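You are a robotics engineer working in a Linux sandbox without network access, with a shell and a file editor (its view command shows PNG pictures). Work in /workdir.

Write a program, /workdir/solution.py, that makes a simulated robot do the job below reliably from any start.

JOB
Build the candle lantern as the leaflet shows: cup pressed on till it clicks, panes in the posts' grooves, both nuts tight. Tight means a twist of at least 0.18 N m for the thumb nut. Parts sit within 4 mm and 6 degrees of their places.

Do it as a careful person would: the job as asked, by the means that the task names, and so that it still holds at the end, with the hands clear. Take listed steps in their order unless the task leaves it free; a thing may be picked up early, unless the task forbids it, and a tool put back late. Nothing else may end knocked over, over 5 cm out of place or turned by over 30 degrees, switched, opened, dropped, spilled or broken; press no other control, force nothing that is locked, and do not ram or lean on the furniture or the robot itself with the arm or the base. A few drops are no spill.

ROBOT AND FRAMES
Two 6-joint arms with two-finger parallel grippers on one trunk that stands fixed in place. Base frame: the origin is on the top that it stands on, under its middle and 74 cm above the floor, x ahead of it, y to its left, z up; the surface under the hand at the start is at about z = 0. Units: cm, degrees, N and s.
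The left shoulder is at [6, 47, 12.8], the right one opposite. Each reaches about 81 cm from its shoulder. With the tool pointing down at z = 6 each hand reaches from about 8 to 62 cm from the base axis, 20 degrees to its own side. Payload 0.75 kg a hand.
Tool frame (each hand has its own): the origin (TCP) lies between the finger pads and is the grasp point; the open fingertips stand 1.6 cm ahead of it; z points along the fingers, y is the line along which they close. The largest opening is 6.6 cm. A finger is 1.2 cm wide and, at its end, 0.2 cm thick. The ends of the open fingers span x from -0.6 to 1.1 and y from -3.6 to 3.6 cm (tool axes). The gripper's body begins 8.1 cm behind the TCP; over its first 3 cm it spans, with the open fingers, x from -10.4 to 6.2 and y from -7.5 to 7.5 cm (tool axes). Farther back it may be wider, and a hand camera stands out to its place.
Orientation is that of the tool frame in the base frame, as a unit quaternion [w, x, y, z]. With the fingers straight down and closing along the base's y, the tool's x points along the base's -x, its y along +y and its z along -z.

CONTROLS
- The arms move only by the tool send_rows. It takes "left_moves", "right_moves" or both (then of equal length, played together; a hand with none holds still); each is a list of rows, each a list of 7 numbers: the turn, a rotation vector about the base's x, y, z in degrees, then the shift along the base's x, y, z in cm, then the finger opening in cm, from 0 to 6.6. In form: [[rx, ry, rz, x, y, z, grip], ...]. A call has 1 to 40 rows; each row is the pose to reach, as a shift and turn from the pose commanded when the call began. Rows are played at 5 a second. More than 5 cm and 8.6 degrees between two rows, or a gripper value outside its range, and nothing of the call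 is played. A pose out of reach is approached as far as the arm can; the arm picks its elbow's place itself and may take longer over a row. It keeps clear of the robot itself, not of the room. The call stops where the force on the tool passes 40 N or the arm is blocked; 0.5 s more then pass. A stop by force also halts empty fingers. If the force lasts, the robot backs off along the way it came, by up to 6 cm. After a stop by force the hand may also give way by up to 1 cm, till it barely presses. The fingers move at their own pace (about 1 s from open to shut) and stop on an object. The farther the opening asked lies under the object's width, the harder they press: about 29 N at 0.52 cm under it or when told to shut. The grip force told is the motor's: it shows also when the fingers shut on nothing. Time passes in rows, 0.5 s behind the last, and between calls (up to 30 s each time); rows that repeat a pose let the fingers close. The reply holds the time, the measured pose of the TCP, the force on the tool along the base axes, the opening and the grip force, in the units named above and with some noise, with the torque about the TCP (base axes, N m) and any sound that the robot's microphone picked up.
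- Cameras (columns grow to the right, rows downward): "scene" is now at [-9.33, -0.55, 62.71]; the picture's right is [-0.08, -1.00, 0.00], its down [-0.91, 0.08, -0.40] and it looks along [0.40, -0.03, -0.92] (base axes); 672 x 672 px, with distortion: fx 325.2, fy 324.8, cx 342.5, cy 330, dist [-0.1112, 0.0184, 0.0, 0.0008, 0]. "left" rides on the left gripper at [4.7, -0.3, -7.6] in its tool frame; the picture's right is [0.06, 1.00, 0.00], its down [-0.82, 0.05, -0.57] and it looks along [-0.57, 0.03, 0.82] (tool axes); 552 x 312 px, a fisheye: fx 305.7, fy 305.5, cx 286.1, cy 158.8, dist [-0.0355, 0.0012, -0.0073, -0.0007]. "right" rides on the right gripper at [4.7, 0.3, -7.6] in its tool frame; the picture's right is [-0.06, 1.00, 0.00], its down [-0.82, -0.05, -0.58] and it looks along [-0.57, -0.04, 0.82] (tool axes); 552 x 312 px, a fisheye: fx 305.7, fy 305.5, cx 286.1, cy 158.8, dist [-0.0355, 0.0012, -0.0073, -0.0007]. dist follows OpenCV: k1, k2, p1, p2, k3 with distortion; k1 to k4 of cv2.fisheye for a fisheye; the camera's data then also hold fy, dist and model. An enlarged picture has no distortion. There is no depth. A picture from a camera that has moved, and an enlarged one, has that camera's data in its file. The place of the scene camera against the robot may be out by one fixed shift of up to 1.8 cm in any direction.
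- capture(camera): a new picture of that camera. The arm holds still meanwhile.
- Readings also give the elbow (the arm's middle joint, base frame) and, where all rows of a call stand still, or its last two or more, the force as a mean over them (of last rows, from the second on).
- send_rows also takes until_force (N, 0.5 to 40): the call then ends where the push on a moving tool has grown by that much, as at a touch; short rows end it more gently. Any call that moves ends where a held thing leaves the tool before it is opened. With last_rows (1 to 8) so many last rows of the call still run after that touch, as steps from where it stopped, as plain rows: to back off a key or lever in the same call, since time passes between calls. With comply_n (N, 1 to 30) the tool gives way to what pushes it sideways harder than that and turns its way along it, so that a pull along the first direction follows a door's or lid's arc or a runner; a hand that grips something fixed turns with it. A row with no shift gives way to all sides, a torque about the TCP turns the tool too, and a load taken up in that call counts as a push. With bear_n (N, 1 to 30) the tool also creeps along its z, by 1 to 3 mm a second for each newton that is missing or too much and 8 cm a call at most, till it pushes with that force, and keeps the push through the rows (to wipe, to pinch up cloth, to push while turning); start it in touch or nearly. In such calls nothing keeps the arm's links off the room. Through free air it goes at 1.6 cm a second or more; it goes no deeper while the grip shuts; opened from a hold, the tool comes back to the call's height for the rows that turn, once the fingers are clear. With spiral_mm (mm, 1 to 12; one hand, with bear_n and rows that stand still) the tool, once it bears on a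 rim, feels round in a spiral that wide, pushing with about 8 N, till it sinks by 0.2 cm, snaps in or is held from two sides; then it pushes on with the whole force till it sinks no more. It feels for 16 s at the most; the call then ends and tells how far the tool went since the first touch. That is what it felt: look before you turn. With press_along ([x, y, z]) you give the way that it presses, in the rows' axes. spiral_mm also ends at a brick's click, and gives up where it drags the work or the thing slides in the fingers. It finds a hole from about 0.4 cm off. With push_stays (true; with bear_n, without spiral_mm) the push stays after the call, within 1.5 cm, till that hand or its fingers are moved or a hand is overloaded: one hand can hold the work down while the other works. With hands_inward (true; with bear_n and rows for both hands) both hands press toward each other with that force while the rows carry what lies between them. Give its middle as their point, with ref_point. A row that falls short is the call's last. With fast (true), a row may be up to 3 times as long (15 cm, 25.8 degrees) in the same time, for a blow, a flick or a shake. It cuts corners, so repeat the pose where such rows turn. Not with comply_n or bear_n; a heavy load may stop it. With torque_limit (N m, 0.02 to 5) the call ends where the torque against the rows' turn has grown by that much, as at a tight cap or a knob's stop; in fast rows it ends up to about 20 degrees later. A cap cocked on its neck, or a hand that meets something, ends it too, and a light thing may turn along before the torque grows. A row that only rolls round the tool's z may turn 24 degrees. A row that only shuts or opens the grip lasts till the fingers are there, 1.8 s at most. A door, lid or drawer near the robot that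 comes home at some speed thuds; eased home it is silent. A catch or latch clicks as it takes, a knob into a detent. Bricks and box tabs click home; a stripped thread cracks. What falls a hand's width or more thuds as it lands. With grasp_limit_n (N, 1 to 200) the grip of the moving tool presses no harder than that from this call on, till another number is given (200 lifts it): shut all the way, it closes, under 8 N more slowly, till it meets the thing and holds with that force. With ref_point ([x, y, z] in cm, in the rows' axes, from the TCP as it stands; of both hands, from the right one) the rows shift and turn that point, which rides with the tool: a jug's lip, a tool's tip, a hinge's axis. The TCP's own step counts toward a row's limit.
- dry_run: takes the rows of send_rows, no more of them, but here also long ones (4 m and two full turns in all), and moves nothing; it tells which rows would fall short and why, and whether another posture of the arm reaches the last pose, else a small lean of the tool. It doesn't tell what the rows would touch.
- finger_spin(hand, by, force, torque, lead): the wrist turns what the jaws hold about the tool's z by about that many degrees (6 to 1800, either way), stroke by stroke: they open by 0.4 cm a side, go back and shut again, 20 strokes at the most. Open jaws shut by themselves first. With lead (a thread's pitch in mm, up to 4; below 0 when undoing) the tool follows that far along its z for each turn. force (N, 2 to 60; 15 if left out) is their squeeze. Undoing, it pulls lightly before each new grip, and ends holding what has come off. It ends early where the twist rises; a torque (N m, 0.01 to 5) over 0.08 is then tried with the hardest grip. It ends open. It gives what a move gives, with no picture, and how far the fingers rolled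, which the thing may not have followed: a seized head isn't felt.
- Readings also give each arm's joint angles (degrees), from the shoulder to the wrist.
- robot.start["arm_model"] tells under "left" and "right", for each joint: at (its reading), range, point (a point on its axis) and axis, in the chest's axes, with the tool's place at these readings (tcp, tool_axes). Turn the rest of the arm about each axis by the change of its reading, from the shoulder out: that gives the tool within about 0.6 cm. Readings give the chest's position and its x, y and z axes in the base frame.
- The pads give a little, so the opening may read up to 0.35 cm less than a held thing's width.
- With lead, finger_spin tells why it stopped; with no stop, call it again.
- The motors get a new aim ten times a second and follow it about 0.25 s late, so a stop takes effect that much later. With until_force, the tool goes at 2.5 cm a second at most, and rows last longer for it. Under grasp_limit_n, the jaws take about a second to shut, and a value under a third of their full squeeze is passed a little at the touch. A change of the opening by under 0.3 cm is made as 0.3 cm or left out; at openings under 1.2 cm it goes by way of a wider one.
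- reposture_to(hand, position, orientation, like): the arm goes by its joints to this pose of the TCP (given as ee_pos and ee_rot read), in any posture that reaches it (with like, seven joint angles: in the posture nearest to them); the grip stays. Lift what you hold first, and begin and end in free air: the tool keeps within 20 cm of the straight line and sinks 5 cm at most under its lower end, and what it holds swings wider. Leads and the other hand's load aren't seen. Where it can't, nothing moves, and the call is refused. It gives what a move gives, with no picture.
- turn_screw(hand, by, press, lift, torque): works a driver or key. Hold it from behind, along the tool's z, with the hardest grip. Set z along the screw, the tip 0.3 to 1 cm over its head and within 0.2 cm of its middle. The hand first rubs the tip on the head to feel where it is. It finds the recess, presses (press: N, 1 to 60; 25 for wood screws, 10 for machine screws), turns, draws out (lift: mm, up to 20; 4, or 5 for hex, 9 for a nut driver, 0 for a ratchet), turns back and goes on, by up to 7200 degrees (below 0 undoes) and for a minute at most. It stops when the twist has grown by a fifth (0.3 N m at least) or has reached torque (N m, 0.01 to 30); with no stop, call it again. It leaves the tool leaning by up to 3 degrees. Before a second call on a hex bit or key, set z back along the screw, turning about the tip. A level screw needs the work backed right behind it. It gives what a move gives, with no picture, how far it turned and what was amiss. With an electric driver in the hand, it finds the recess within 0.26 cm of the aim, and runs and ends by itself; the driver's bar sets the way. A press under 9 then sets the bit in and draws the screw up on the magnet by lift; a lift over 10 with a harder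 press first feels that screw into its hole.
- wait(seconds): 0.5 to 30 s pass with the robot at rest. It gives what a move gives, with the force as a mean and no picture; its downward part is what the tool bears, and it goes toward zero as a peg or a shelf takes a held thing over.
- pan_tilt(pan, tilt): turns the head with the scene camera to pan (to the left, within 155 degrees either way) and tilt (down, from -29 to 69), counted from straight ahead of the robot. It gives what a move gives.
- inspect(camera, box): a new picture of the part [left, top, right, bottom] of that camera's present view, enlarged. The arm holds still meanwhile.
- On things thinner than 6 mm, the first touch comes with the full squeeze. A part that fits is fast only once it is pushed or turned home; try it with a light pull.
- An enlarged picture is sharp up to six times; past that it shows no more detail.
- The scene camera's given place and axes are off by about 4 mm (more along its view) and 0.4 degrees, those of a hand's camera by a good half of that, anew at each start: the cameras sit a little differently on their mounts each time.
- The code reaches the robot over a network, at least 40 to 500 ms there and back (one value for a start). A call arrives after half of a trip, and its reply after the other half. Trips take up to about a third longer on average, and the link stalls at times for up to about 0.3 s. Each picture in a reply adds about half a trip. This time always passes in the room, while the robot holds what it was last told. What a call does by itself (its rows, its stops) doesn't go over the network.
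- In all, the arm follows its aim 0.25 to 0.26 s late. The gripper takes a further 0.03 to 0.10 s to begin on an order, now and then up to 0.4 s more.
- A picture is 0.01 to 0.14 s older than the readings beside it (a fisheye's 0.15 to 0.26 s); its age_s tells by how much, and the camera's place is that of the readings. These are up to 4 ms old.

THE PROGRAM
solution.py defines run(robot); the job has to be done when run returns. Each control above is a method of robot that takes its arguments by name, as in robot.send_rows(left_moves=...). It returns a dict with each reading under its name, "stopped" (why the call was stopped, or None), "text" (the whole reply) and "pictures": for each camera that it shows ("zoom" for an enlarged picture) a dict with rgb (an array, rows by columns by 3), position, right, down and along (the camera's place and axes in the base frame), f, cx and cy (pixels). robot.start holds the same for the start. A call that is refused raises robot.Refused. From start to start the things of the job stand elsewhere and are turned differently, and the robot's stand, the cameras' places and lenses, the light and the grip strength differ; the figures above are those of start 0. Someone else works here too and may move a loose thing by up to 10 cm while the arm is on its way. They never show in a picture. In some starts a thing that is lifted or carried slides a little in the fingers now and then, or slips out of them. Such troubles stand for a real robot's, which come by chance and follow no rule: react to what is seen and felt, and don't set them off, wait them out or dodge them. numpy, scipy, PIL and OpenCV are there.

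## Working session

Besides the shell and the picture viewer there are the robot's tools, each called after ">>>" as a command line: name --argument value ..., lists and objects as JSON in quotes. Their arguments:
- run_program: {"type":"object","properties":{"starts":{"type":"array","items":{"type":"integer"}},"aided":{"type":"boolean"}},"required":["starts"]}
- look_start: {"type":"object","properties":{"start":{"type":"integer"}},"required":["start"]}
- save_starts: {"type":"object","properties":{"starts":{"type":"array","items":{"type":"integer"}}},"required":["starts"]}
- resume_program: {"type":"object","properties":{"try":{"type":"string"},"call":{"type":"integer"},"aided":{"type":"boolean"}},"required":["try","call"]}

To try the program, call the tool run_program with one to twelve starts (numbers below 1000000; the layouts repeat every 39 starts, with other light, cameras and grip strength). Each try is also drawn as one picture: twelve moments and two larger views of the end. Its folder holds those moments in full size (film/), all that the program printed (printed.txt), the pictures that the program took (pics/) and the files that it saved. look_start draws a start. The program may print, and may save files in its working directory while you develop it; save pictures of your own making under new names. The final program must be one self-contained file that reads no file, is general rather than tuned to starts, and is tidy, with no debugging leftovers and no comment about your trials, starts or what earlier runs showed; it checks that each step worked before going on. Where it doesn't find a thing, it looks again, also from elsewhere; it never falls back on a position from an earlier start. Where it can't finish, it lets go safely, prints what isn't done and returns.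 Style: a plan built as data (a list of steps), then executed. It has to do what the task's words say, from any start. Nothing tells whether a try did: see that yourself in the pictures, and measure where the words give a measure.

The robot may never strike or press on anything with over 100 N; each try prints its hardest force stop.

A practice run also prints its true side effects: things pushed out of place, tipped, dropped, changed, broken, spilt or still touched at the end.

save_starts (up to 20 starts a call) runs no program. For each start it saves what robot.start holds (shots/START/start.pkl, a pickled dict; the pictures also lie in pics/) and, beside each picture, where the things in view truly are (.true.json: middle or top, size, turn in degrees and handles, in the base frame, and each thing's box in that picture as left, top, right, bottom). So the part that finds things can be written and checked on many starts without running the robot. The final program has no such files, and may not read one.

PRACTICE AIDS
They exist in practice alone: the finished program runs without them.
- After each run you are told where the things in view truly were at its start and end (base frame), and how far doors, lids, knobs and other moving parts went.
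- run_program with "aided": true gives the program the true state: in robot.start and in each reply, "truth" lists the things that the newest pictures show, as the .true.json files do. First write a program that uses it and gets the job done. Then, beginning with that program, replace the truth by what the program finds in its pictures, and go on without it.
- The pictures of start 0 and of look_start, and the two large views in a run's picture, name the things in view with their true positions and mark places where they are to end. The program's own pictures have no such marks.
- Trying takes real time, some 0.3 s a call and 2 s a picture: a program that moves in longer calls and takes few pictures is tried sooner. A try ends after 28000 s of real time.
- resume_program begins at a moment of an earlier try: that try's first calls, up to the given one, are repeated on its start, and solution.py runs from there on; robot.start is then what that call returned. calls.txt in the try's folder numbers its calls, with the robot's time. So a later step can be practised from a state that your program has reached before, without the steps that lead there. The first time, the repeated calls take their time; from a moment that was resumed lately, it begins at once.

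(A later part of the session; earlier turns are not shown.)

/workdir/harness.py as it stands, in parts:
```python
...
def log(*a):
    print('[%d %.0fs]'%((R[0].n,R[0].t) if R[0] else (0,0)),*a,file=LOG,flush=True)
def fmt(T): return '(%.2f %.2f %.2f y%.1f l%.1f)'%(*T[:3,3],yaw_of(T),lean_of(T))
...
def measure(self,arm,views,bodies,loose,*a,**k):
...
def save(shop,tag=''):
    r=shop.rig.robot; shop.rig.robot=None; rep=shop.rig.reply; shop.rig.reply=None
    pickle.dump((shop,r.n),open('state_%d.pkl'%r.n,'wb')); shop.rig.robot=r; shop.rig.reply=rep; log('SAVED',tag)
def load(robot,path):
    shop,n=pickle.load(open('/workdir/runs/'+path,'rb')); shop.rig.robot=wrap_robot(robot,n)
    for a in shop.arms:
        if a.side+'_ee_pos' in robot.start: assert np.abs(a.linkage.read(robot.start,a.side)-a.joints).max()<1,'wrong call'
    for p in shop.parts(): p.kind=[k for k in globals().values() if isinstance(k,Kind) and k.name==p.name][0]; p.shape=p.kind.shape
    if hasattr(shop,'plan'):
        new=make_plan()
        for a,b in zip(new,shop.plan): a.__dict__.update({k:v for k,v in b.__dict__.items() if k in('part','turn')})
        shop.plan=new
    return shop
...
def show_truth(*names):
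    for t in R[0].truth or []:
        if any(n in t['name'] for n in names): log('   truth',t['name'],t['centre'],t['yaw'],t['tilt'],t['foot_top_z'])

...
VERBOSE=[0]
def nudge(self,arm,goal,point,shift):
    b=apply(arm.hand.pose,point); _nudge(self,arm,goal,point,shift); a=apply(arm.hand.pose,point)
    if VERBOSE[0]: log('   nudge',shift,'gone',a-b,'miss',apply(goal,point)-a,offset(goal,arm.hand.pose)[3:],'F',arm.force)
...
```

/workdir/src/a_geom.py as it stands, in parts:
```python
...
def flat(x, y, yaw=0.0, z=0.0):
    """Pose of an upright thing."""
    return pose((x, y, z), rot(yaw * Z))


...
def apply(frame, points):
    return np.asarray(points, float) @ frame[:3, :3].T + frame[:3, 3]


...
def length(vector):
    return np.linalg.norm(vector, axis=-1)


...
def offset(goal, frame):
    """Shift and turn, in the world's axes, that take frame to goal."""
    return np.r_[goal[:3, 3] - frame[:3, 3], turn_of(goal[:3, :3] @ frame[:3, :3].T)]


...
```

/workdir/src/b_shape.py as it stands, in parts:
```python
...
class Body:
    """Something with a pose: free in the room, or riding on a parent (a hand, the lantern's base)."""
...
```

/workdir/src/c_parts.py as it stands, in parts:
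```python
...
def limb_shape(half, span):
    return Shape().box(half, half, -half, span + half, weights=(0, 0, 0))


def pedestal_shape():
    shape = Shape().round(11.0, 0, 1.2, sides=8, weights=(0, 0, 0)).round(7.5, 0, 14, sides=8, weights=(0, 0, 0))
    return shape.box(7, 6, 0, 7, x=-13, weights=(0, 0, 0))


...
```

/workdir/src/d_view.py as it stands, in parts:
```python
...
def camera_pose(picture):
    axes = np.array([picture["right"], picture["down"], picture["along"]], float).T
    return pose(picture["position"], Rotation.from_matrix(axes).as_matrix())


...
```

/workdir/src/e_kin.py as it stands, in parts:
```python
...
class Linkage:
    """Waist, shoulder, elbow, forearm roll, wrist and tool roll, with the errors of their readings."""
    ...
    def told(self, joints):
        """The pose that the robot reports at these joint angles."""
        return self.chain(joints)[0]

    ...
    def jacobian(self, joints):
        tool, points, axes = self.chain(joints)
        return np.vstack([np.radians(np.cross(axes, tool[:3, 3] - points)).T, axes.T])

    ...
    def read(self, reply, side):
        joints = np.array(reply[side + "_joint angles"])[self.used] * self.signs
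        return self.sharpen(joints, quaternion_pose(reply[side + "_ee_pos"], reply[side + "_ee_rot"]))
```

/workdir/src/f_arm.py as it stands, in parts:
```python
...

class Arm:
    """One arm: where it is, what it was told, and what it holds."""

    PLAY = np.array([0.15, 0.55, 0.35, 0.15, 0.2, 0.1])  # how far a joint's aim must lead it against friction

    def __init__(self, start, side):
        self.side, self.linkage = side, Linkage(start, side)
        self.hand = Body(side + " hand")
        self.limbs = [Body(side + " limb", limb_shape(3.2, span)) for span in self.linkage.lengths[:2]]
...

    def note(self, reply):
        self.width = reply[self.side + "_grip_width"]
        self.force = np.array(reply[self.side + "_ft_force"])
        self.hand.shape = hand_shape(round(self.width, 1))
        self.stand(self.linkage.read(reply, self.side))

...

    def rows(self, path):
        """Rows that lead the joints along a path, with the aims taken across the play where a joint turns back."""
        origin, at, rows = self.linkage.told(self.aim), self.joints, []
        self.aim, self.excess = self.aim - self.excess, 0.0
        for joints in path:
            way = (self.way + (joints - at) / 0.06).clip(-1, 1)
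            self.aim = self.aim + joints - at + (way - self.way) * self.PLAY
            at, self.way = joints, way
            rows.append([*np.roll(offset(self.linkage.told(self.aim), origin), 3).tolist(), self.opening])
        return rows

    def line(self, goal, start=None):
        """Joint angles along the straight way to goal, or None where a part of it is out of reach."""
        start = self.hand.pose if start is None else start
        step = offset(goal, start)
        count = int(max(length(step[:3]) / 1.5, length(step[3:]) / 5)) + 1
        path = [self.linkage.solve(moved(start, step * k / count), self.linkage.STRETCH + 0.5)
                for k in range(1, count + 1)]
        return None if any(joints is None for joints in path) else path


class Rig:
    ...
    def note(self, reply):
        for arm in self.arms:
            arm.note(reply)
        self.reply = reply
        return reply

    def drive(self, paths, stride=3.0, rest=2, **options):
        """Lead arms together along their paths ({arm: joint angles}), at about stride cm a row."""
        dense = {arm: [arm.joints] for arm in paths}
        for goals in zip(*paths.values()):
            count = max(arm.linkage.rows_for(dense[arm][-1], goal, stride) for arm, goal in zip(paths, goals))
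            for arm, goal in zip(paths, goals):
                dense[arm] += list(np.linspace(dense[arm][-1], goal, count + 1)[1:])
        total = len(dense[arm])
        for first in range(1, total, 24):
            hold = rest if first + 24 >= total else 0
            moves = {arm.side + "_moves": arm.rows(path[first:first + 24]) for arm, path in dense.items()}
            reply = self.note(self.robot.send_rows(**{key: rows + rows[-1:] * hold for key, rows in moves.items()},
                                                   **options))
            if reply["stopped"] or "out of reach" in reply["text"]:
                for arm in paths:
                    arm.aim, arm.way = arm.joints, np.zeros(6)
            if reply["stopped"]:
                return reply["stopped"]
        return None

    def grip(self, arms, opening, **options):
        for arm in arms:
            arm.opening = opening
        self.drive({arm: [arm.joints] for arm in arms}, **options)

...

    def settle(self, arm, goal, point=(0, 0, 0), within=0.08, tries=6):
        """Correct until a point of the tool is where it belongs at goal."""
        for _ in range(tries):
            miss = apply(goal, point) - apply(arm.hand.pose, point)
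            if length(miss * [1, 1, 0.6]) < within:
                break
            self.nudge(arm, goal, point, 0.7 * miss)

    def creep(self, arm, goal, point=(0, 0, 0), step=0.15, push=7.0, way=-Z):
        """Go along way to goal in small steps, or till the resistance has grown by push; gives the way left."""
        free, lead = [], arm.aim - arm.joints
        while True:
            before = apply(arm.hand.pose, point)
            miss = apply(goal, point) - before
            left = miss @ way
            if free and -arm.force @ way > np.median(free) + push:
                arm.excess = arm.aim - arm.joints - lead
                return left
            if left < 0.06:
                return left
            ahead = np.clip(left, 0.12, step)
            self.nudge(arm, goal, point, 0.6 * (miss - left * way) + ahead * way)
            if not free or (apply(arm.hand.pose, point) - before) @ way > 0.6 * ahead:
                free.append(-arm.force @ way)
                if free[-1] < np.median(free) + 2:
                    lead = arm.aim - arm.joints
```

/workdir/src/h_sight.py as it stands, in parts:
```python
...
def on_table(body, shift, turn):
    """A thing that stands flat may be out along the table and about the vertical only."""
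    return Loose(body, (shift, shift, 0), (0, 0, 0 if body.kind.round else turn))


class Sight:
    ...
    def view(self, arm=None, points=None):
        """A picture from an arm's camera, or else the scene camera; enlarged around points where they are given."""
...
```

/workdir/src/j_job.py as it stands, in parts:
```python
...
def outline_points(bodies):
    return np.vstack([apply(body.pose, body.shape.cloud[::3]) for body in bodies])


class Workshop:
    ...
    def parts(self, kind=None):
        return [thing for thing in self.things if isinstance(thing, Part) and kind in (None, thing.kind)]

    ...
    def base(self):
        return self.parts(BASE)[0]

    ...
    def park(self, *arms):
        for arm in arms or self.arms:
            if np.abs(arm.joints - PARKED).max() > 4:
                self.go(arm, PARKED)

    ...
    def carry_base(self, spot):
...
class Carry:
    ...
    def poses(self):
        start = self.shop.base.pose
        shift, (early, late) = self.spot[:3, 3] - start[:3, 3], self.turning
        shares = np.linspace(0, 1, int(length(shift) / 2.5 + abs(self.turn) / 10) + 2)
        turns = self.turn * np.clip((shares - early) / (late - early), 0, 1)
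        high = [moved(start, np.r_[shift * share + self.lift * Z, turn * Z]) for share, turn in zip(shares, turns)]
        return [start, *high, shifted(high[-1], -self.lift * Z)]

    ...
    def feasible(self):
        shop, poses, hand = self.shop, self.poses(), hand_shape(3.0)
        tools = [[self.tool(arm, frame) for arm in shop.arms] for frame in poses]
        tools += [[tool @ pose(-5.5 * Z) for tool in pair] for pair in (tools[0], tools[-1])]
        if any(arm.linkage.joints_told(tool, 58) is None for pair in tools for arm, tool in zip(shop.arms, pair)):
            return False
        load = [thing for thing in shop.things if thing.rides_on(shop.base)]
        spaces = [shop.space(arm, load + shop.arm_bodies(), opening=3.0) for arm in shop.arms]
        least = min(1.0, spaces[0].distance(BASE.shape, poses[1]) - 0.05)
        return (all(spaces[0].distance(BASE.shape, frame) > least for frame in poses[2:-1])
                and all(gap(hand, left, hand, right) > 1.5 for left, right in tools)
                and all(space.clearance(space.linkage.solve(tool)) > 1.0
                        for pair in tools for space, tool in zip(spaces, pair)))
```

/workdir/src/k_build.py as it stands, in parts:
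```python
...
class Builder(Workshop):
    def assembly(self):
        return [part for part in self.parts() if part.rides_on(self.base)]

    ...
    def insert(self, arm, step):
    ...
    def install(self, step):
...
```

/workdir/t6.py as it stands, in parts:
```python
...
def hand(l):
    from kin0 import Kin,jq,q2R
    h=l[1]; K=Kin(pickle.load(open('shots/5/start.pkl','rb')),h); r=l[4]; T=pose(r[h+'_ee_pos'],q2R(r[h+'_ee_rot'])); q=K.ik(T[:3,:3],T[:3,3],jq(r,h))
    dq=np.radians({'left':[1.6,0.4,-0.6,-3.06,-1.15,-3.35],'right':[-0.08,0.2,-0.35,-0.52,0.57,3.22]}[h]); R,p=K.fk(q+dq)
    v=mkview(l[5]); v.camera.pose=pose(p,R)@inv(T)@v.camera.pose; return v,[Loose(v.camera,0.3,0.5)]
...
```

>>> resume_program --try "016_start5" --call 35

```text
start 5: the program ran to its end; ended at 388 s after 114 calls; force stops 0; side effects: none; picture: runs/023_start5/film.png
truly, at the start (base frame, cm): lantern base middle [31.1, -0.7, 9.5], turned -163.0 degrees; beeswax candle middle [14.0, -1.1, 3.5], turned 154.0 degrees; corner post middle [42.5, 30.4, 8.5], turned -90.0 degrees; glass pane middle [40.5, -24.4, 7.0], turned 0.0 degrees; corner post middle [42.5, 24.8, 8.5], turned 0.0 degrees; glass pane middle [40.5, -29.4, 7.0], turned 0.0 degrees; corner post middle [42.5, 19.2, 8.5], turned -90.0 degrees; glass pane middle [40.5, -34.6, 7.0], turned 0.0 degrees; corner post middle [42.5, 13.6, 8.5], turned 180.0 degrees; glass pane middle [40.5, -39.4, 7.0], turned 0.0 degrees; top frame middle [13.7, 26.9, 0.8], turned -157.0 degrees; copper hood middle [24.9, -26.6, 2.8], turned 123.0 degrees; strap handle middle [29.8, -45.3, 3.8], turned -92.0 degrees; candle cup middle [12.7, -19.2, 1.7], turned 74.0 degrees; thumb nut middle [24.4, -13.4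, 0.8], turned 17.0 degrees; thumb nut middle [43.1, -49.9, 0.8], turned 27.0 degrees
truly, at the end (base frame, cm): lantern base middle [31.1, -0.7, 9.5], turned -163.0 degrees; beeswax candle middle [14.0, -1.1, 3.5], turned 154.0 degrees; corner post middle [42.5, 30.4, 8.5], turned -90.0 degrees; glass pane middle [40.5, -24.4, 7.0], turned 0.0 degrees; corner post middle [42.5, 24.8, 8.5], turned 0.0 degrees; glass pane middle [40.5, -29.4, 7.0], turned 0.0 degrees; corner post middle [42.5, 19.2, 8.5], turned -90.0 degrees; glass pane middle [40.5, -34.6, 7.0], turned 0.0 degrees; corner post middle [42.5, 13.6, 8.5], turned 180.0 degrees; top frame middle [13.7, 26.9, 0.8], turned -157.0 degrees; copper hood middle [24.9, -26.6, 2.8], turned 123.0 degrees; strap handle middle [29.8, -45.3, 3.8], turned -92.0 degrees; candle cup middle [12.7, -19.2, 1.7], turned 74.0 degrees; thumb nut middle [24.4, -13.4, 0.8], turned 17.0 degrees
(20, 5, 12) a mean [ 0.08  0.31  1.35  0.   -0.85  0.11] sd [0.04 0.29 0.21 0.07 0.23 0.1 ] tcp [0.036, 0.041, 0.284, 0.083, 0.328, 0.107] slope [-0.09 -0.62  0.19 -0.12 -0.36 -0.22] F [ 0.52  4.96 -0.9 ] [0.74 5.16 1.65] dt 2.2 real 1.51
(20, 5, 12) b mean [ 0.1   0.35  1.26 -0.02 -0.76  0.06] sd [0.07 0.16 0.19 0.08 0.19 0.11] tcp [0.053, 0.059, 0.097, 0.076, 0.132, 0.079] slope [-0.11 -0.32  0.02  0.18  0.12 -0.09] F [-0.17 -0.6  -1.52] [0.86 4.35 1.16] dt 3.0 real 2.01
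(20, 5, 12) c mean [ 0.12  0.26  1.27  0.04 -0.71  0.15] sd [0.07 0.16 0.18 0.11 0.17 0.11] tcp [0.049, 0.059, 0.169, 0.123, 0.182, 0.097] slope [-0.13 -0.51 -0.01 -0.14  0.03  0.07] F [ 0.06  0.56 -1.13] [0.85 4.85 1.41] dt 3.3 real 2.94
(20, 5, 12) d mean [ 0.12  0.52  1.25  0.05 -0.72  0.1 ] sd [0.05 0.16 0.24 0.08 0.2  0.13] tcp [0.055, 0.048, 0.135, 0.078, 0.144, 0.122] slope [ 0.04 -0.37 -0.23 -0.01 -0.41  0.03] F [ 0.26  4.14 -0.9 ] [0.95 5.91 1.42] dt 2.6 real 2.15
(12, -8, 28) a mean [ 0.21  0.6   0.01  0.02 -0.09  0.31] sd [0.08 0.13 0.15 0.12 0.12 0.1 ] tcp [0.072, 0.042, 0.085, 0.114, 0.127, 0.093] slope [-0.23 -0.36 -0.27 -0.22  0.09  0.03] F [-0.35  2.85  0.04] [0.72 3.8  2.49] dt 2.1 real 1.76
(12, -8, 28) b mean [ 0.16  0.42  0.19  0.08 -0.24  0.24] sd [0.08 0.1  0.11 0.08 0.17 0.13] tcp [0.035, 0.047, 0.052, 0.082, 0.175, 0.126] slope [ 0.09 -0.04 -0.26  0.13  0.21  0.07] F [ 0.04  1.02 -0.27] [0.65 3.48 2.58] dt 3.0 real 2.54
(12, -8, 28) c mean [ 0.18  0.53  0.14  0.1  -0.14  0.22] sd [0.08 0.16 0.19 0.12 0.16 0.13] tcp [0.05, 0.049, 0.115, 0.12, 0.186, 0.104] slope [ 0.02 -0.35 -0.1  -0.22 -0.2  -0.27] F [-0.05  1.91 -0.53] [0.35 3.1  2.16] dt 3.4 real 2.49
(12, -8, 28) d mean [ 0.22  0.55  0.09  0.06 -0.15  0.29] sd [0.1  0.1  0.14 0.11 0.12 0.15] tcp [0.054, 0.049, 0.073, 0.114, 0.108, 0.115] slope [ 0.05 -0.06  0.11  0.01  0.07 -0.09] F [ 0.02  1.53 -0.63] [0.53 3.43 2.46] dt 2.6 real 2.00
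```

```bash
cd /workdir && cat > t13.py <<'EOF'
from harness import *
shop,n=pickle.load(open('runs/016_start5/state_35.pkl','rb')); K=shop.right.linkage
L=pickle.load(open('runs/022_start5/log.pkl','rb'))
for place in((20,5,12),(12,-8,28)):
    l=[x for x in L if x[0]==place]
    e=np.array([x[2]-x[3] for x in l]); tau=[]
    for x in l:
        J=K.jacobian(x[3]); tau.append(-(np.degrees(J[:3]).T@np.array(x[5])/100+J[3:].T@np.array(x[6])))
    tau=np.array(tau)
    for j in range(6):
        p=np.polyfit(e[:,j],tau[:,j],1); print(place,j,'K %.2f Nm/deg'%p[0],'zero at e=%.2f'%(-p[1]/p[0]),'res %.3f'%np.std(tau[:,j]-np.polyval(p,e[:,j])),'tau pct',np.percentile(tau[:,j],[3,15,50,85,97]),'e',np.percentile(e[:,j],[3,15,50,85,97]))
EOF
python t13.py
```

```text
(20, 5, 12) 0 K 0.62 Nm/deg zero at e=-0.07 res 0.271 tau pct [-0.52 -0.36 -0.    0.31  0.44] e [-0.33 -0.25 -0.08  0.08  0.14]
(20, 5, 12) 1 K 0.51 Nm/deg zero at e=0.29 res 1.065 tau pct [-2.13 -1.45 -0.14  0.98  1.44] e [-1.31 -0.93  0.04  0.48  0.68]
(20, 5, 12) 2 K 3.02 Nm/deg zero at e=-1.30 res 1.922 tau pct [-3.44 -2.62  0.1   2.41  4.12] e [-2.07 -1.67 -1.29 -0.95 -0.69]
(20, 5, 12) 3 K 0.37 Nm/deg zero at e=-0.06 res 0.142 tau pct [-0.28 -0.15  0.02  0.19  0.25] e [-0.26 -0.17 -0.02  0.15  0.29]
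(20, 5, 12) 4 K -0.03 Nm/deg zero at e=3.93 res 1.686 tau pct [-2.56 -1.77 -0.08  2.05  3.43] e [0.38 0.51 0.75 1.04 1.2 ]
(20, 5, 12) 5 K 0.06 Nm/deg zero at e=-0.14 res 0.024 tau pct [-0.05 -0.03 -0.01  0.02  0.05] e [-0.59 -0.48 -0.28 -0.03  0.15]
(12, -8, 28) 0 K 0.36 Nm/deg zero at e=-0.20 res 0.188 tau pct [-0.37 -0.15  0.01  0.23  0.36] e [-0.42 -0.34 -0.15  0.03  0.13]
(12, -8, 28) 1 K 0.79 Nm/deg zero at e=0.05 res 0.720 tau pct [-1.91 -1.36 -0.39  0.54  1.15] e [-1.17 -1.02 -0.46  0.19  0.48]
(12, -8, 28) 2 K 3.49 Nm/deg zero at e=-0.22 res 1.270 tau pct [-2.79 -1.74  0.04  1.65  3.04] e [-0.7  -0.56 -0.2   0.09  0.26]
(12, -8, 28) 3 K 0.05 Nm/deg zero at e=0.21 res 0.098 tau pct [-0.19 -0.11 -0.02  0.08  0.18] e [-0.28 -0.12  0.02  0.16  0.23]
(12, -8, 28) 4 K -0.13 Nm/deg zero at e=2.06 res 1.133 tau pct [-1.68 -1.14  0.38  1.51  2.34] e [-0.26  0.01  0.23  0.42  0.58]
(12, -8, 28) 5 K 0.03 Nm/deg zero at e=-0.25 res 0.028 tau pct [-0.05 -0.03 -0.    0.03  0.06] e [-0.67 -0.54 -0.33 -0.05  0.15]
```

```bash
cd /workdir && python - <<'EOF'
import re
s=open('src/f_arm.py').read()
a=s.index('class Arm:'); b=s.index('    def note(self, reply):\n        self.width')
s=s[:a]+'''class Play:
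    """The dead bands of an arm's joints: how far an aim must lead its joint before friction lets it go."""

    HALF = np.array([0.17, 0.8, 0.38, 0.18, 0.26, 0.15])
    SCATTER = np.array([0.06, 0.15, 0.15, 0.08, 0.13, 0.1])

    def __init__(self):
        self.bands = np.c_[np.zeros(6), self.HALF]  # middle and half width
        self.doubt = np.array([np.diag([1.0, 0.1]) * half**2 for half in self.HALF])

    def lead(self, way):
        return self.bands[:, 0] + way * self.bands[:, 1]

    def learn(self, way, short, travel):
        """Take in how far the joints, last moving that way, have stopped short."""
        growth = np.c_[self.SCATTER**2 * (0.15 + travel / 2), self.HALF**2 * travel / 2000]
        doubt = self.doubt + growth[:, None] * np.eye(2)
        row = np.c_[np.ones(6), way]
        spread = np.einsum("jab,jb->ja", doubt, row)
        gain = np.abs(way)[:, None] * spread / (np.sum(spread * row, 1) + self.SCATTER**2)[:, None]
        self.bands = self.bands + gain * short[:, None]
        self.bands[:, 1] = self.bands[:, 1].clip(0.3 * self.HALF, 2 * self.HALF)
        self.doubt = doubt - gain[:, :, None] * spread[:, None]


class Arm:
    """One arm: where it is, what it was told, and what it holds."""

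    def __init__(self, start, side):
        self.side, self.linkage, self.play = side, Linkage(start, side), Play()
        self.hand = Body(side + " hand")
        self.limbs = [Body(side + " limb", limb_shape(3.2, span)) for span in self.linkage.lengths[:2]]
        self.pedestal = Body(side + " pedestal", pedestal_shape(), flat(*self.linkage.shoulder[:2]))
        self.note(start)
        self.mount = inv(self.linkage.told(self.joints)) @ camera_pose(start["pictures"][side])
        self.camera = Body(side + " camera", None, self.mount, self.hand)
        self.aim, self.way = self.joints, np.zeros(6)
        self.opening, self.held = WIDE, None

'''+s[b:]
a=s.index('    def rows(self, path):'); b=s.index('    def line(self')
s=s[:a]+'''    def rows(self, path):
        """Rows that lead the joints along a path: the aims go to the middle of their play, then ahead of the joints."""
        origin, at, rows = self.linkage.told(self.aim), self.joints, []
        self.way = np.zeros(6)
        for joints in (at, *path):
            self.way = (self.way + (joints - at) / 0.06).clip(-1, 1)
            self.aim, at = joints + self.play.lead(self.way), joints
            rows.append([*np.roll(offset(self.linkage.told(self.aim), origin), 3).tolist(), self.opening])
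        return rows

'''+s[b:]
a=s.index('        total = len(dense[arm])'); b=s.index('    def grip(self')
s=s[:a]+'''        total = len(dense[arm])
        for first in range(1, total, 30):
            hold = rest if first + 30 >= total else 0
            legs = {arm: [arm.joints, *path[first:first + 30]] for arm, path in dense.items()}
            moves = {arm.side + "_moves": arm.rows(leg[1:]) for arm, leg in legs.items()}
            reply = self.note(self.robot.send_rows(**{key: rows + rows[-1:] * hold for key, rows in moves.items()},
                                                   **options))
            for arm, leg in legs.items():
                if reply["stopped"] or "out of reach" in reply["text"]:
                    arm.aim = arm.joints
                else:
                    arm.play.learn(arm.way, leg[-1] - arm.joints, length(leg[-1] - leg[0]))
            if reply["stopped"]:
                return reply["stopped"]
        return None

'''+s[b:]
a=s.index('    def settle(self')
s=s[:a]+'''    def settle(self, arm, goal, point=(0, 0, 0), within=0.08, tries=6):
        """Correct until a point of the tool is where it belongs at goal."""
        for _ in range(tries):
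            miss = apply(goal, point) - apply(arm.hand.pose, point)
            if length(miss * [1, 1, 0.4]) < within:
                break
            self.nudge(arm, goal, point, miss)

    def creep(self, arm, goal, point=(0, 0, 0), step=0.3, push=7.0, way=-Z):
        """Go along way to goal in small steps, or till the resistance has grown by push; gives the way left."""
        free, bands, stalls = [], arm.play.bands, 0
        while True:
            before = apply(arm.hand.pose, point)
            miss = apply(goal, point) - before
            left = miss @ way
            if stalls > push / 3 or (stalls and free and -arm.force @ way > np.median(free) + push):
                arm.play.bands = bands
                return left
            if left < 0.1:
                return left
            ahead = np.clip(left, 0.15, step)
            self.nudge(arm, goal, point, (stalls == 0) * 0.8 * (miss - left * way) + ahead * way)
            if (apply(arm.hand.pose, point) - before) @ way > 0.45 * ahead:
                free.append(-arm.force @ way)
                bands, stalls = arm.play.bands, 0
            else:
                stalls += 1
'''
open('src/f_arm.py','w').write(s)
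h=open('harness.py').read()
h=h.replace("    for p in shop.parts(): p.kind=","    for a in shop.arms:\n        if not hasattr(a,'play'): a.play=Play(); a.play.bands[:,0]=a.aim-a.joints-a.way*a.play.HALF\n    for p in shop.parts(): p.kind=")
open('harness.py','w').write(h)
EOF
cat > solution.py <<'EOF'
import sys; sys.path.insert(0,'/workdir')
from harness import *
def run(robot):
    shop=load(robot,'019_start5/state_220.pkl'); rig=shop.rig; S=shop.sight; VERBOSE[0]=1
    shop.plan[0].part.local=shop.plan[0].seat.copy()
    for step in shop.plan[2:4]:
        shop.install(step); show_truth('base',step.kind.name); save(shop)
EOF
```

```text
(no output)
```

>>> resume_program --try "019_start5" --call 220 --aided true

```text
start 5: the program ran to its end; ended at 409 s after 63 calls; force stops 0; side effects: none; picture: runs/024_start5/film.png
truly, at the start (base frame, cm): lantern base middle [31.1, -0.7, 9.5], turned -163.0 degrees; beeswax candle middle [14.0, -1.1, 3.5], turned 154.0 degrees; corner post middle [42.5, 30.4, 8.5], turned -90.0 degrees; glass pane middle [40.5, -24.4, 7.0], turned 0.0 degrees; corner post middle [42.5, 24.8, 8.5], turned 0.0 degrees; glass pane middle [40.5, -29.4, 7.0], turned 0.0 degrees; corner post middle [42.5, 19.2, 8.5], turned -90.0 degrees; glass pane middle [40.5, -34.6, 7.0], turned 0.0 degrees; corner post middle [42.5, 13.6, 8.5], turned 180.0 degrees; glass pane middle [40.5, -39.4, 7.0], turned 0.0 degrees; top frame middle [13.7, 26.9, 0.8], turned -157.0 degrees; copper hood middle [24.9, -26.6, 2.8], turned 123.0 degrees; strap handle middle [29.8, -45.3, 3.8], turned -92.0 degrees; candle cup middle [12.7, -19.2, 1.7], turned 74.0 degrees; thumb nut middle [24.4, -13.4, 0.8], turned 17.0 degrees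; thumb nut middle [43.1, -49.9, 0.8], turned 27.0 degrees
truly, at the end (base frame, cm): lantern base middle [21.1, 4.2, 9.5], turned -150.0 degrees; beeswax candle middle [21.2, 4.2, 7.1], turned -164.0 degrees; corner post middle [27.7, 2.5, 8.7], turned 120.0 degrees; glass pane middle [40.5, -24.4, 7.0], turned 0.0 degrees; corner post middle [19.4, -2.3, 8.7], turned 30.0 degrees; glass pane middle [40.5, -29.4, 7.0], turned 0.0 degrees; corner post middle [42.5, 19.2, 8.5], turned -90.0 degrees; glass pane middle [40.5, -34.6, 7.0], turned 0.0 degrees; corner post middle [42.5, 13.6, 8.5], turned 180.0 degrees; glass pane middle [40.5, -39.4, 7.0], turned 0.0 degrees; top frame middle [13.7, 26.9, 0.8], turned -157.0 degrees; copper hood middle [24.9, -26.6, 2.8], turned 123.0 degrees; strap handle middle [29.8, -45.3, 3.8], turned -92.0 degrees; candle cup middle [21.1, 4.2, 3.9], turned 75.0 degrees; thumb nut middle [18.2, -32.7, 0.8], turned 0.0 degrees; thumb nut middle [43.1, -49.9, 0.8], turned 27.0 degrees
```

```bash
cd /workdir && cut -c1-230 $(ls -d runs/* | tail -1)/log.txt | head -120
```

```text
[220 0s] WAY post 1 left 1.1315239463013609
[223 319s] look l OK post 0.77/116 post rack 0.70/51 | hand [ 0.    0.02 -0.07 -0.    0.04 -0.01] | post [-0.01 -0.    0.01  0.02  0.17  0.16] | post rack [ 0.01 -0.02  0.    0.    0.   -0.02] 0.2s
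[225 320s] look l OK post 0.79/120 post rack 0.69/41 | hand [ 0.01 -0.   -0.01 -0.   -0.01  0.  ] | post [-0.01  0.    0.01 -0.11  0.07 -0.04] | post rack [-0.01  0.    0.   -0.    0.   -0.  ] 0.2s
[227 325s]    nudge [ 0.16  0.04 -0.4 ] gone [ 0.08  0.18 -0.61] miss [ 0.12 -0.13 -0.05] [-0.31 -0.28 -0.04] F [-3.4  1.5 -0.6]
[228 326s]    nudge [ 0.12 -0.13 -0.05] gone [-0.01 -0.1  -0.04] miss [ 0.13 -0.03 -0.01] [-0.35 -0.46  0.11] F [-8.5  4.5 -2.4]
[229 328s]    nudge [ 0.13 -0.03 -0.01] gone [ 0.09 -0.09  0.07] miss [ 0.04  0.06 -0.08] [-0.23 -0.34  0.11] F [-4.2  1.8 -1.6]
[234 337s] look l OK post 0.71/309 base 0.85/471 candle 0.74/48 cup 0.66/125 | hand [-0.02  0.03  0.04  0.04  0.09  0.08] | post [ 0.02 -0.   -0.09 -0.01  0.41  0.19] | base [-0.    0.   -0.    0.    0.   -0.01] 0.7s
[237 339s] look l OK post 0.71/311 base 0.84/467 candle 0.75/48 cup 0.66/129 | hand [ 0.    0.    0.03 -0.01  0.05  0.02] | post [-0.   -0.   -0.    0.01  0.03  0.03] | base [ 0.    0.   -0.    0.    0.    0.01] 0.7s
[238 342s]    nudge [ 0.01 -0.09 -0.3 ] gone [ 0.01 -0.   -0.49] miss [ 0.   -0.11 -0.53] [-0.48 -0.32  0.08] F [-2.   8.5 -0.6]
[239 343s]    nudge [ 0.   -0.09 -0.3 ] gone [ 0.03 -0.23 -0.25] miss [-0.02  0.12 -0.28] [-0.11 -0.12 -0.02] F [  6.4 -18.9   3.5]
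[240 344s]    nudge [-0.02  0.09 -0.28] gone [-0.03  0.03 -0.22] miss [ 0.01  0.09 -0.06] [ 0.2  -0.04  0.03] F [  5.6 -19.3   3. ]
[240 344s] entry 1.5 0.06307235066722505 [-0.01 -0.09  1.11 -0.2   0.04 -0.03]
[241 346s]    nudge [ 0.01  0.07 -0.61] gone [ 0.03  0.02 -0.57] miss [-0.02  0.07 -0.04] [0.44 0.2  0.11] F [  4.2 -18.7   3.5]
[242 347s]    nudge [-0.02  0.05 -0.2 ] gone [-0.03  0.06 -0.06] miss [ 0.01  0.01 -1.08] [0.39 0.11 0.02] F [ 2.5 -8.9 -1.5]
[243 349s]    nudge [ 0.   0.  -0.2] gone [ 0.02 -0.02 -0.2 ] miss [-0.01  0.02 -0.88] [0.38 0.25 0.14] F [-0.4 -1.   1. ]
[244 350s]    nudge [-0.01  0.02 -0.2 ] gone [-0.04  0.03 -0.  ] miss [ 0.03 -0.01 -0.88] [0.32 0.16 0.05] F [ 1.2 -5.3  1.3]
[245 351s]    nudge [ 0.  -0.  -0.2] gone [ 0.04  0.   -0.22] miss [-0.01 -0.01 -0.66] [0.36 0.27 0.01] F [ 2.2 -6.1  4. ]
[246 353s]    nudge [-0.01 -0.01 -0.2 ] gone [ 0.06 -0.13 -0.08] miss [-0.08  0.12 -0.58] [ 0.72  0.44 -0.06] F [0.2 0.8 5.1]
[247 354s]    nudge [-0.   0.  -0.2] gone [-0.04  0.06  0.  ] miss [-0.03  0.06 -0.59] [ 0.32  0.17 -0.01] F [-4.1 14.5  0. ]
[248 355s]    nudge [-0.   0.  -0.2] gone [ 0.05 -0.03 -0.  ] miss [-0.08  0.09 -0.58] [0.57 0.4  0.02] F [-0.7  0.2  2.8]
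[248 355s] seated -0.017423152020488053 [ 0.08 -0.09 -0.02 -0.57 -0.4  -0.02]
[252 360s] look l OK post 0.70/307 base 0.85/456 candle 0.75/48 cup 0.65/123 | hand [-0.01  0.01 -0.   -0.   -0.03 -0.02] | post [-0.01  0.1   0.02  0.51  0.31  0.74] | base [ 0.    0.   -0.    0.    0.   -0.01] 0.6s
[252 360s] DONE post 1 [ 0.07  0.01  0.   -0.06 -0.1   0.72]
[252 360s]    truth lantern base [21.1, 4.2, 9.5] -150.0 0 [0.0, 19.0]
[252 360s]    truth corner post [42.5, 30.4, 8.5] -90.0 0 [0.5, 16.5]
[252 360s]    truth corner post [19.4, -2.3, 8.7] 30.0 0 [0.7, 16.7]
[252 360s]    truth corner post [42.5, 19.2, 8.5] -90.0 0 [0.5, 16.5]
[252 360s]    truth corner post [42.5, 13.6, 8.5] 180.0 0 [0.5, 16.5]
[252 360s] SAVED 
[252 360s] WAY post 2 left 1.3241574629453972
[254 367s] look l OK post 0.72/100 post rack 0.63/14 | hand [ 0.01 -0.   -0.   -0.02 -0.01 -0.  ] | post [0.   0.   0.   0.07 0.04 0.05] | post rack [-0.07  0.06  0.    0.    0.    0.04] 0.2s
[256 369s] look l OK post 0.73/121 post rack 0.72/16 | hand [-0.    0.02 -0.03  0.03  0.01 -0.  ] | post [ 0.01 -0.01  0.01  0.06  0.12 -0.1 ] | post rack [-0.   -0.01  0.    0.    0.    0.  ] 0.2s
[258 373s]    nudge [ 0.07  0.01 -0.4 ] gone [ 0.01  0.07 -0.37] miss [ 0.08 -0.05 -0.13] [-0.25 -0.15 -0.26] F [ 0.5 -1.4  4. ]
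[259 375s]    nudge [ 0.06 -0.04 -0.15] gone [ 0.01  0.01 -0.24] miss [ 0.07 -0.06  0.1 ] [-0.64 -0.28 -0.01] F [-2.7  1.3  0.9]
[260 376s]    nudge [ 0.07 -0.06  0.1 ] gone [ 0.07 -0.05  0.43] miss [-0.   -0.01 -0.32] [-0.12  0.46  0.07] F [ 1.7 -1.5 -4.9]
[261 377s]    nudge [-0.   -0.01 -0.32] gone [-0.05  0.05 -0.24] miss [ 0.05 -0.06 -0.09] [-0.21  0.55  0.09] F [ 1.8 -1.   4. ]
[266 387s] look l OK post 0.74/362 base 0.86/407 candle 0.77/48 post 0.78/447 cup 0.60/118 | hand [ 0.    0.01  0.02 -0.06 -0.05  0.01] | post [ 0.06 -0.07 -0.03  0.06  0.33 -0.07] | base [ 0. -0. -0.  0.  0. -0.] | post [-0.02  0
[269 390s] look l OK post 0.73/357 base 0.83/416 candle 0.78/48 post 0.76/455 cup 0.62/126 | hand [-0.02 -0.01  0.01 -0.08 -0.02 -0.  ] | post [ 0.   -0.01 -0.01  0.02  0.08 -0.01] | base [ 0.    0.   -0.    0.    0.    0.01] | po
[270 392s]    nudge [ 0.01 -0.16 -0.3 ] gone [ 0.12 -0.29 -0.27] miss [-0.1   0.1  -0.75] [0.25 0.04 0.  ] F [-0.7  3.8  0.2]
[271 394s]    nudge [-0.08  0.08 -0.3 ] gone [ 0.01  0.03 -0.3 ] miss [-0.11  0.07 -0.45] [ 0.2   0.17 -0.05] F [  8.  -16.3   3.5]
[272 395s]    nudge [-0.09  0.05 -0.3 ] gone [-0.06  0.07 -0.27] miss [-0.05  0.   -0.18] [ 0.27  0.27 -0.02] F [  8.  -15.3   2.4]
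[273 396s]    nudge [-0.04  0.   -0.18] gone [ 0.03 -0.08 -0.01] miss [-0.08  0.08 -0.18] [ 0.58  0.37 -0.  ] F [  7.  -11.2   7. ]
[274 398s]    nudge [-0.    0.   -0.18] gone [-0.08  0.1  -0.26] miss [ 0.   -0.02  0.08] [ 0.24  0.03 -0.  ] F [-6.4  9.1 -1.8]
[274 398s] entry 1.5 -0.08094420957929316 [-0.    0.02  0.97 -0.24 -0.03  0.  ]
[275 399s]    nudge [ 0.   -0.01 -0.47] gone [-0.01  0.02 -0.69] miss [ 0.01 -0.04  0.22] [0.13 0.07 0.08] F [ 1.  -2.8  4.1]
[276 401s]    nudge [ 0.01 -0.03 -0.2 ] gone [ 0.03 -0.02 -0.27] miss [-0.02 -0.02 -0.61] [-0.04  0.15  0.1 ] F [ 0.3 -0.8  3.9]
[277 402s]    nudge [-0.02 -0.01 -0.2 ] gone [-0.06  0.06 -0.05] miss [ 0.04 -0.07 -0.56] [-0.16 -0.01  0.08] F [-0.5  1.8  5.6]
[278 404s]    nudge [ 0.  -0.  -0.2] gone [0. 0. 0.] miss [ 0.04 -0.07 -0.56] [-0.16 -0.01  0.08] F [-0.3  1.5  3.9]
[279 405s]    nudge [ 0.  -0.  -0.2] gone [ 0.07 -0.05  0.02] miss [-0.02 -0.03 -0.58] [0.01 0.12 0.23] F [ 4.3 -5.6  9.7]
[279 405s] seated -0.018995924196396508 [ 0.02  0.03 -0.02 -0.01 -0.12 -0.23]
[283 409s] look l OK post 0.74/355 base 0.86/385 candle 0.79/48 post 0.78/403 cup 0.63/121 | hand [ 0.01  0.01  0.    0.05  0.   -0.06] | post [ 0.01  0.    0.01 -0.02  0.13 -0.05] | base [ 0. -0. -0.  0.  0.  0.] | post [-0.01 -0
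[283 409s] DONE post 2 [ 0.03  0.03 -0.01 -0.03  0.01 -0.28]
[283 409s]    truth lantern base [21.1, 4.2, 9.5] -150.0 0 [0.0, 19.0]
[283 409s]    truth corner post [27.7, 2.5, 8.7] 120.0 0 [0.7, 16.7]
[283 409s]    truth corner post [19.4, -2.3, 8.7] 30.0 0 [0.7, 16.7]
[283 409s]    truth corner post [42.5, 19.2, 8.5] -90.0 0 [0.5, 16.5]
[283 409s]    truth corner post [42.5, 13.6, 8.5] 180.0 0 [0.5, 16.5]
[283 409s] SAVED 
```

```bash
cd /workdir && python - <<'EOF'
s=open('src/j_job.py').read()
s=s.replace('''        least = min(1.0, spaces''','''        others = [thing for thing in load if thing is not shop.base]
        bases = [*poses, poses[0], poses[-1]]
        if any(gap(hand, tool, thing.shape, frame @ thing.local) < 0.5
               for frame, pair in zip(bases, tools) for tool in pair for thing in others):
            return False
        least = min(1.0, spaces''')
open('src/j_job.py','w').write(s)
EOF
cat > solution.py <<'EOF'
import sys; sys.path.insert(0,'/workdir')
from harness import *
def run(robot):
    shop=load(robot,'024_start5/state_283.pkl'); rig=shop.rig; S=shop.sight; VERBOSE[0]=0
    for step in shop.plan[4:6]:
        shop.install(step); show_truth('base'); save(shop)
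    shop.park()
    shop.carry_base(flat(18.5,-6.3,30)); shop.park()
    S.measure(None,[S.view(None,outline_points([shop.base]))],shop.assembly(),[on_table(shop.base,0.5,2)]); show_truth('base','post'); log(fmt(shop.base.pose))
    save(shop,'carried'); VERBOSE[0]=1
    for step in shop.plan[6:7]:
        shop.install(step); show_truth('base',step.kind.name); save(shop)
EOF
```

```text
(no output)
```

>>> resume_program --try "024_start5" --call 283 --aided true

```text
start 5: the program ran to its end; ended at 611 s after 133 calls; force stops 0; side effects: none; picture: runs/025_start5/film.png
truly, at the start (base frame, cm): lantern base middle [31.1, -0.7, 9.5], turned -163.0 degrees; beeswax candle middle [14.0, -1.1, 3.5], turned 154.0 degrees; corner post middle [42.5, 30.4, 8.5], turned -90.0 degrees; glass pane middle [40.5, -24.4, 7.0], turned 0.0 degrees; corner post middle [42.5, 24.8, 8.5], turned 0.0 degrees; glass pane middle [40.5, -29.4, 7.0], turned 0.0 degrees; corner post middle [42.5, 19.2, 8.5], turned -90.0 degrees; glass pane middle [40.5, -34.6, 7.0], turned 0.0 degrees; corner post middle [42.5, 13.6, 8.5], turned 180.0 degrees; glass pane middle [40.5, -39.4, 7.0], turned 0.0 degrees; top frame middle [13.7, 26.9, 0.8], turned -157.0 degrees; copper hood middle [24.9, -26.6, 2.8], turned 123.0 degrees; strap handle middle [29.8, -45.3, 3.8], turned -92.0 degrees; candle cup middle [12.7, -19.2, 1.7], turned 74.0 degrees; thumb nut middle [24.4, -13.4, 0.8], turned 17.0 degrees; thumb nut middle [43.1, -49.9, 0.8], turned 27.0 degrees
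truly, at the end (base frame, cm): lantern base middle [18.9, -6.0, 9.5], turned -149.0 degrees; beeswax candle middle [18.9, -6.0, 7.1], turned -164.0 degrees; corner post middle [25.5, -7.6, 8.7], turned 121.0 degrees; glass pane middle [40.5, -24.4, 7.0], turned 0.0 degrees; corner post middle [17.2, -12.5, 8.7], turned 31.0 degrees; glass pane middle [21.3, -10.0, 8.7], turned 30.0 degrees; corner post middle [12.3, -4.3, 8.7], turned -59.0 degrees; glass pane middle [40.5, -34.6, 7.0], turned 0.0 degrees; corner post middle [20.6, 0.6, 8.7], turned -149.0 degrees; glass pane middle [40.5, -39.4, 7.0], turned 0.0 degrees; top frame middle [13.7, 26.9, 0.8], turned -157.0 degrees; copper hood middle [24.9, -26.6, 2.8], turned 123.0 degrees; strap handle middle [29.8, -45.3, 3.8], turned -92.0 degrees; candle cup middle [18.9, -6.0, 3.9], turned 75.0 degrees; thumb nut middle [18.2, -32.7, 0.8], turned 0.0 degrees; thumb nut middle [43.1, -49.9, 0.8], turned 27.0 degrees
```

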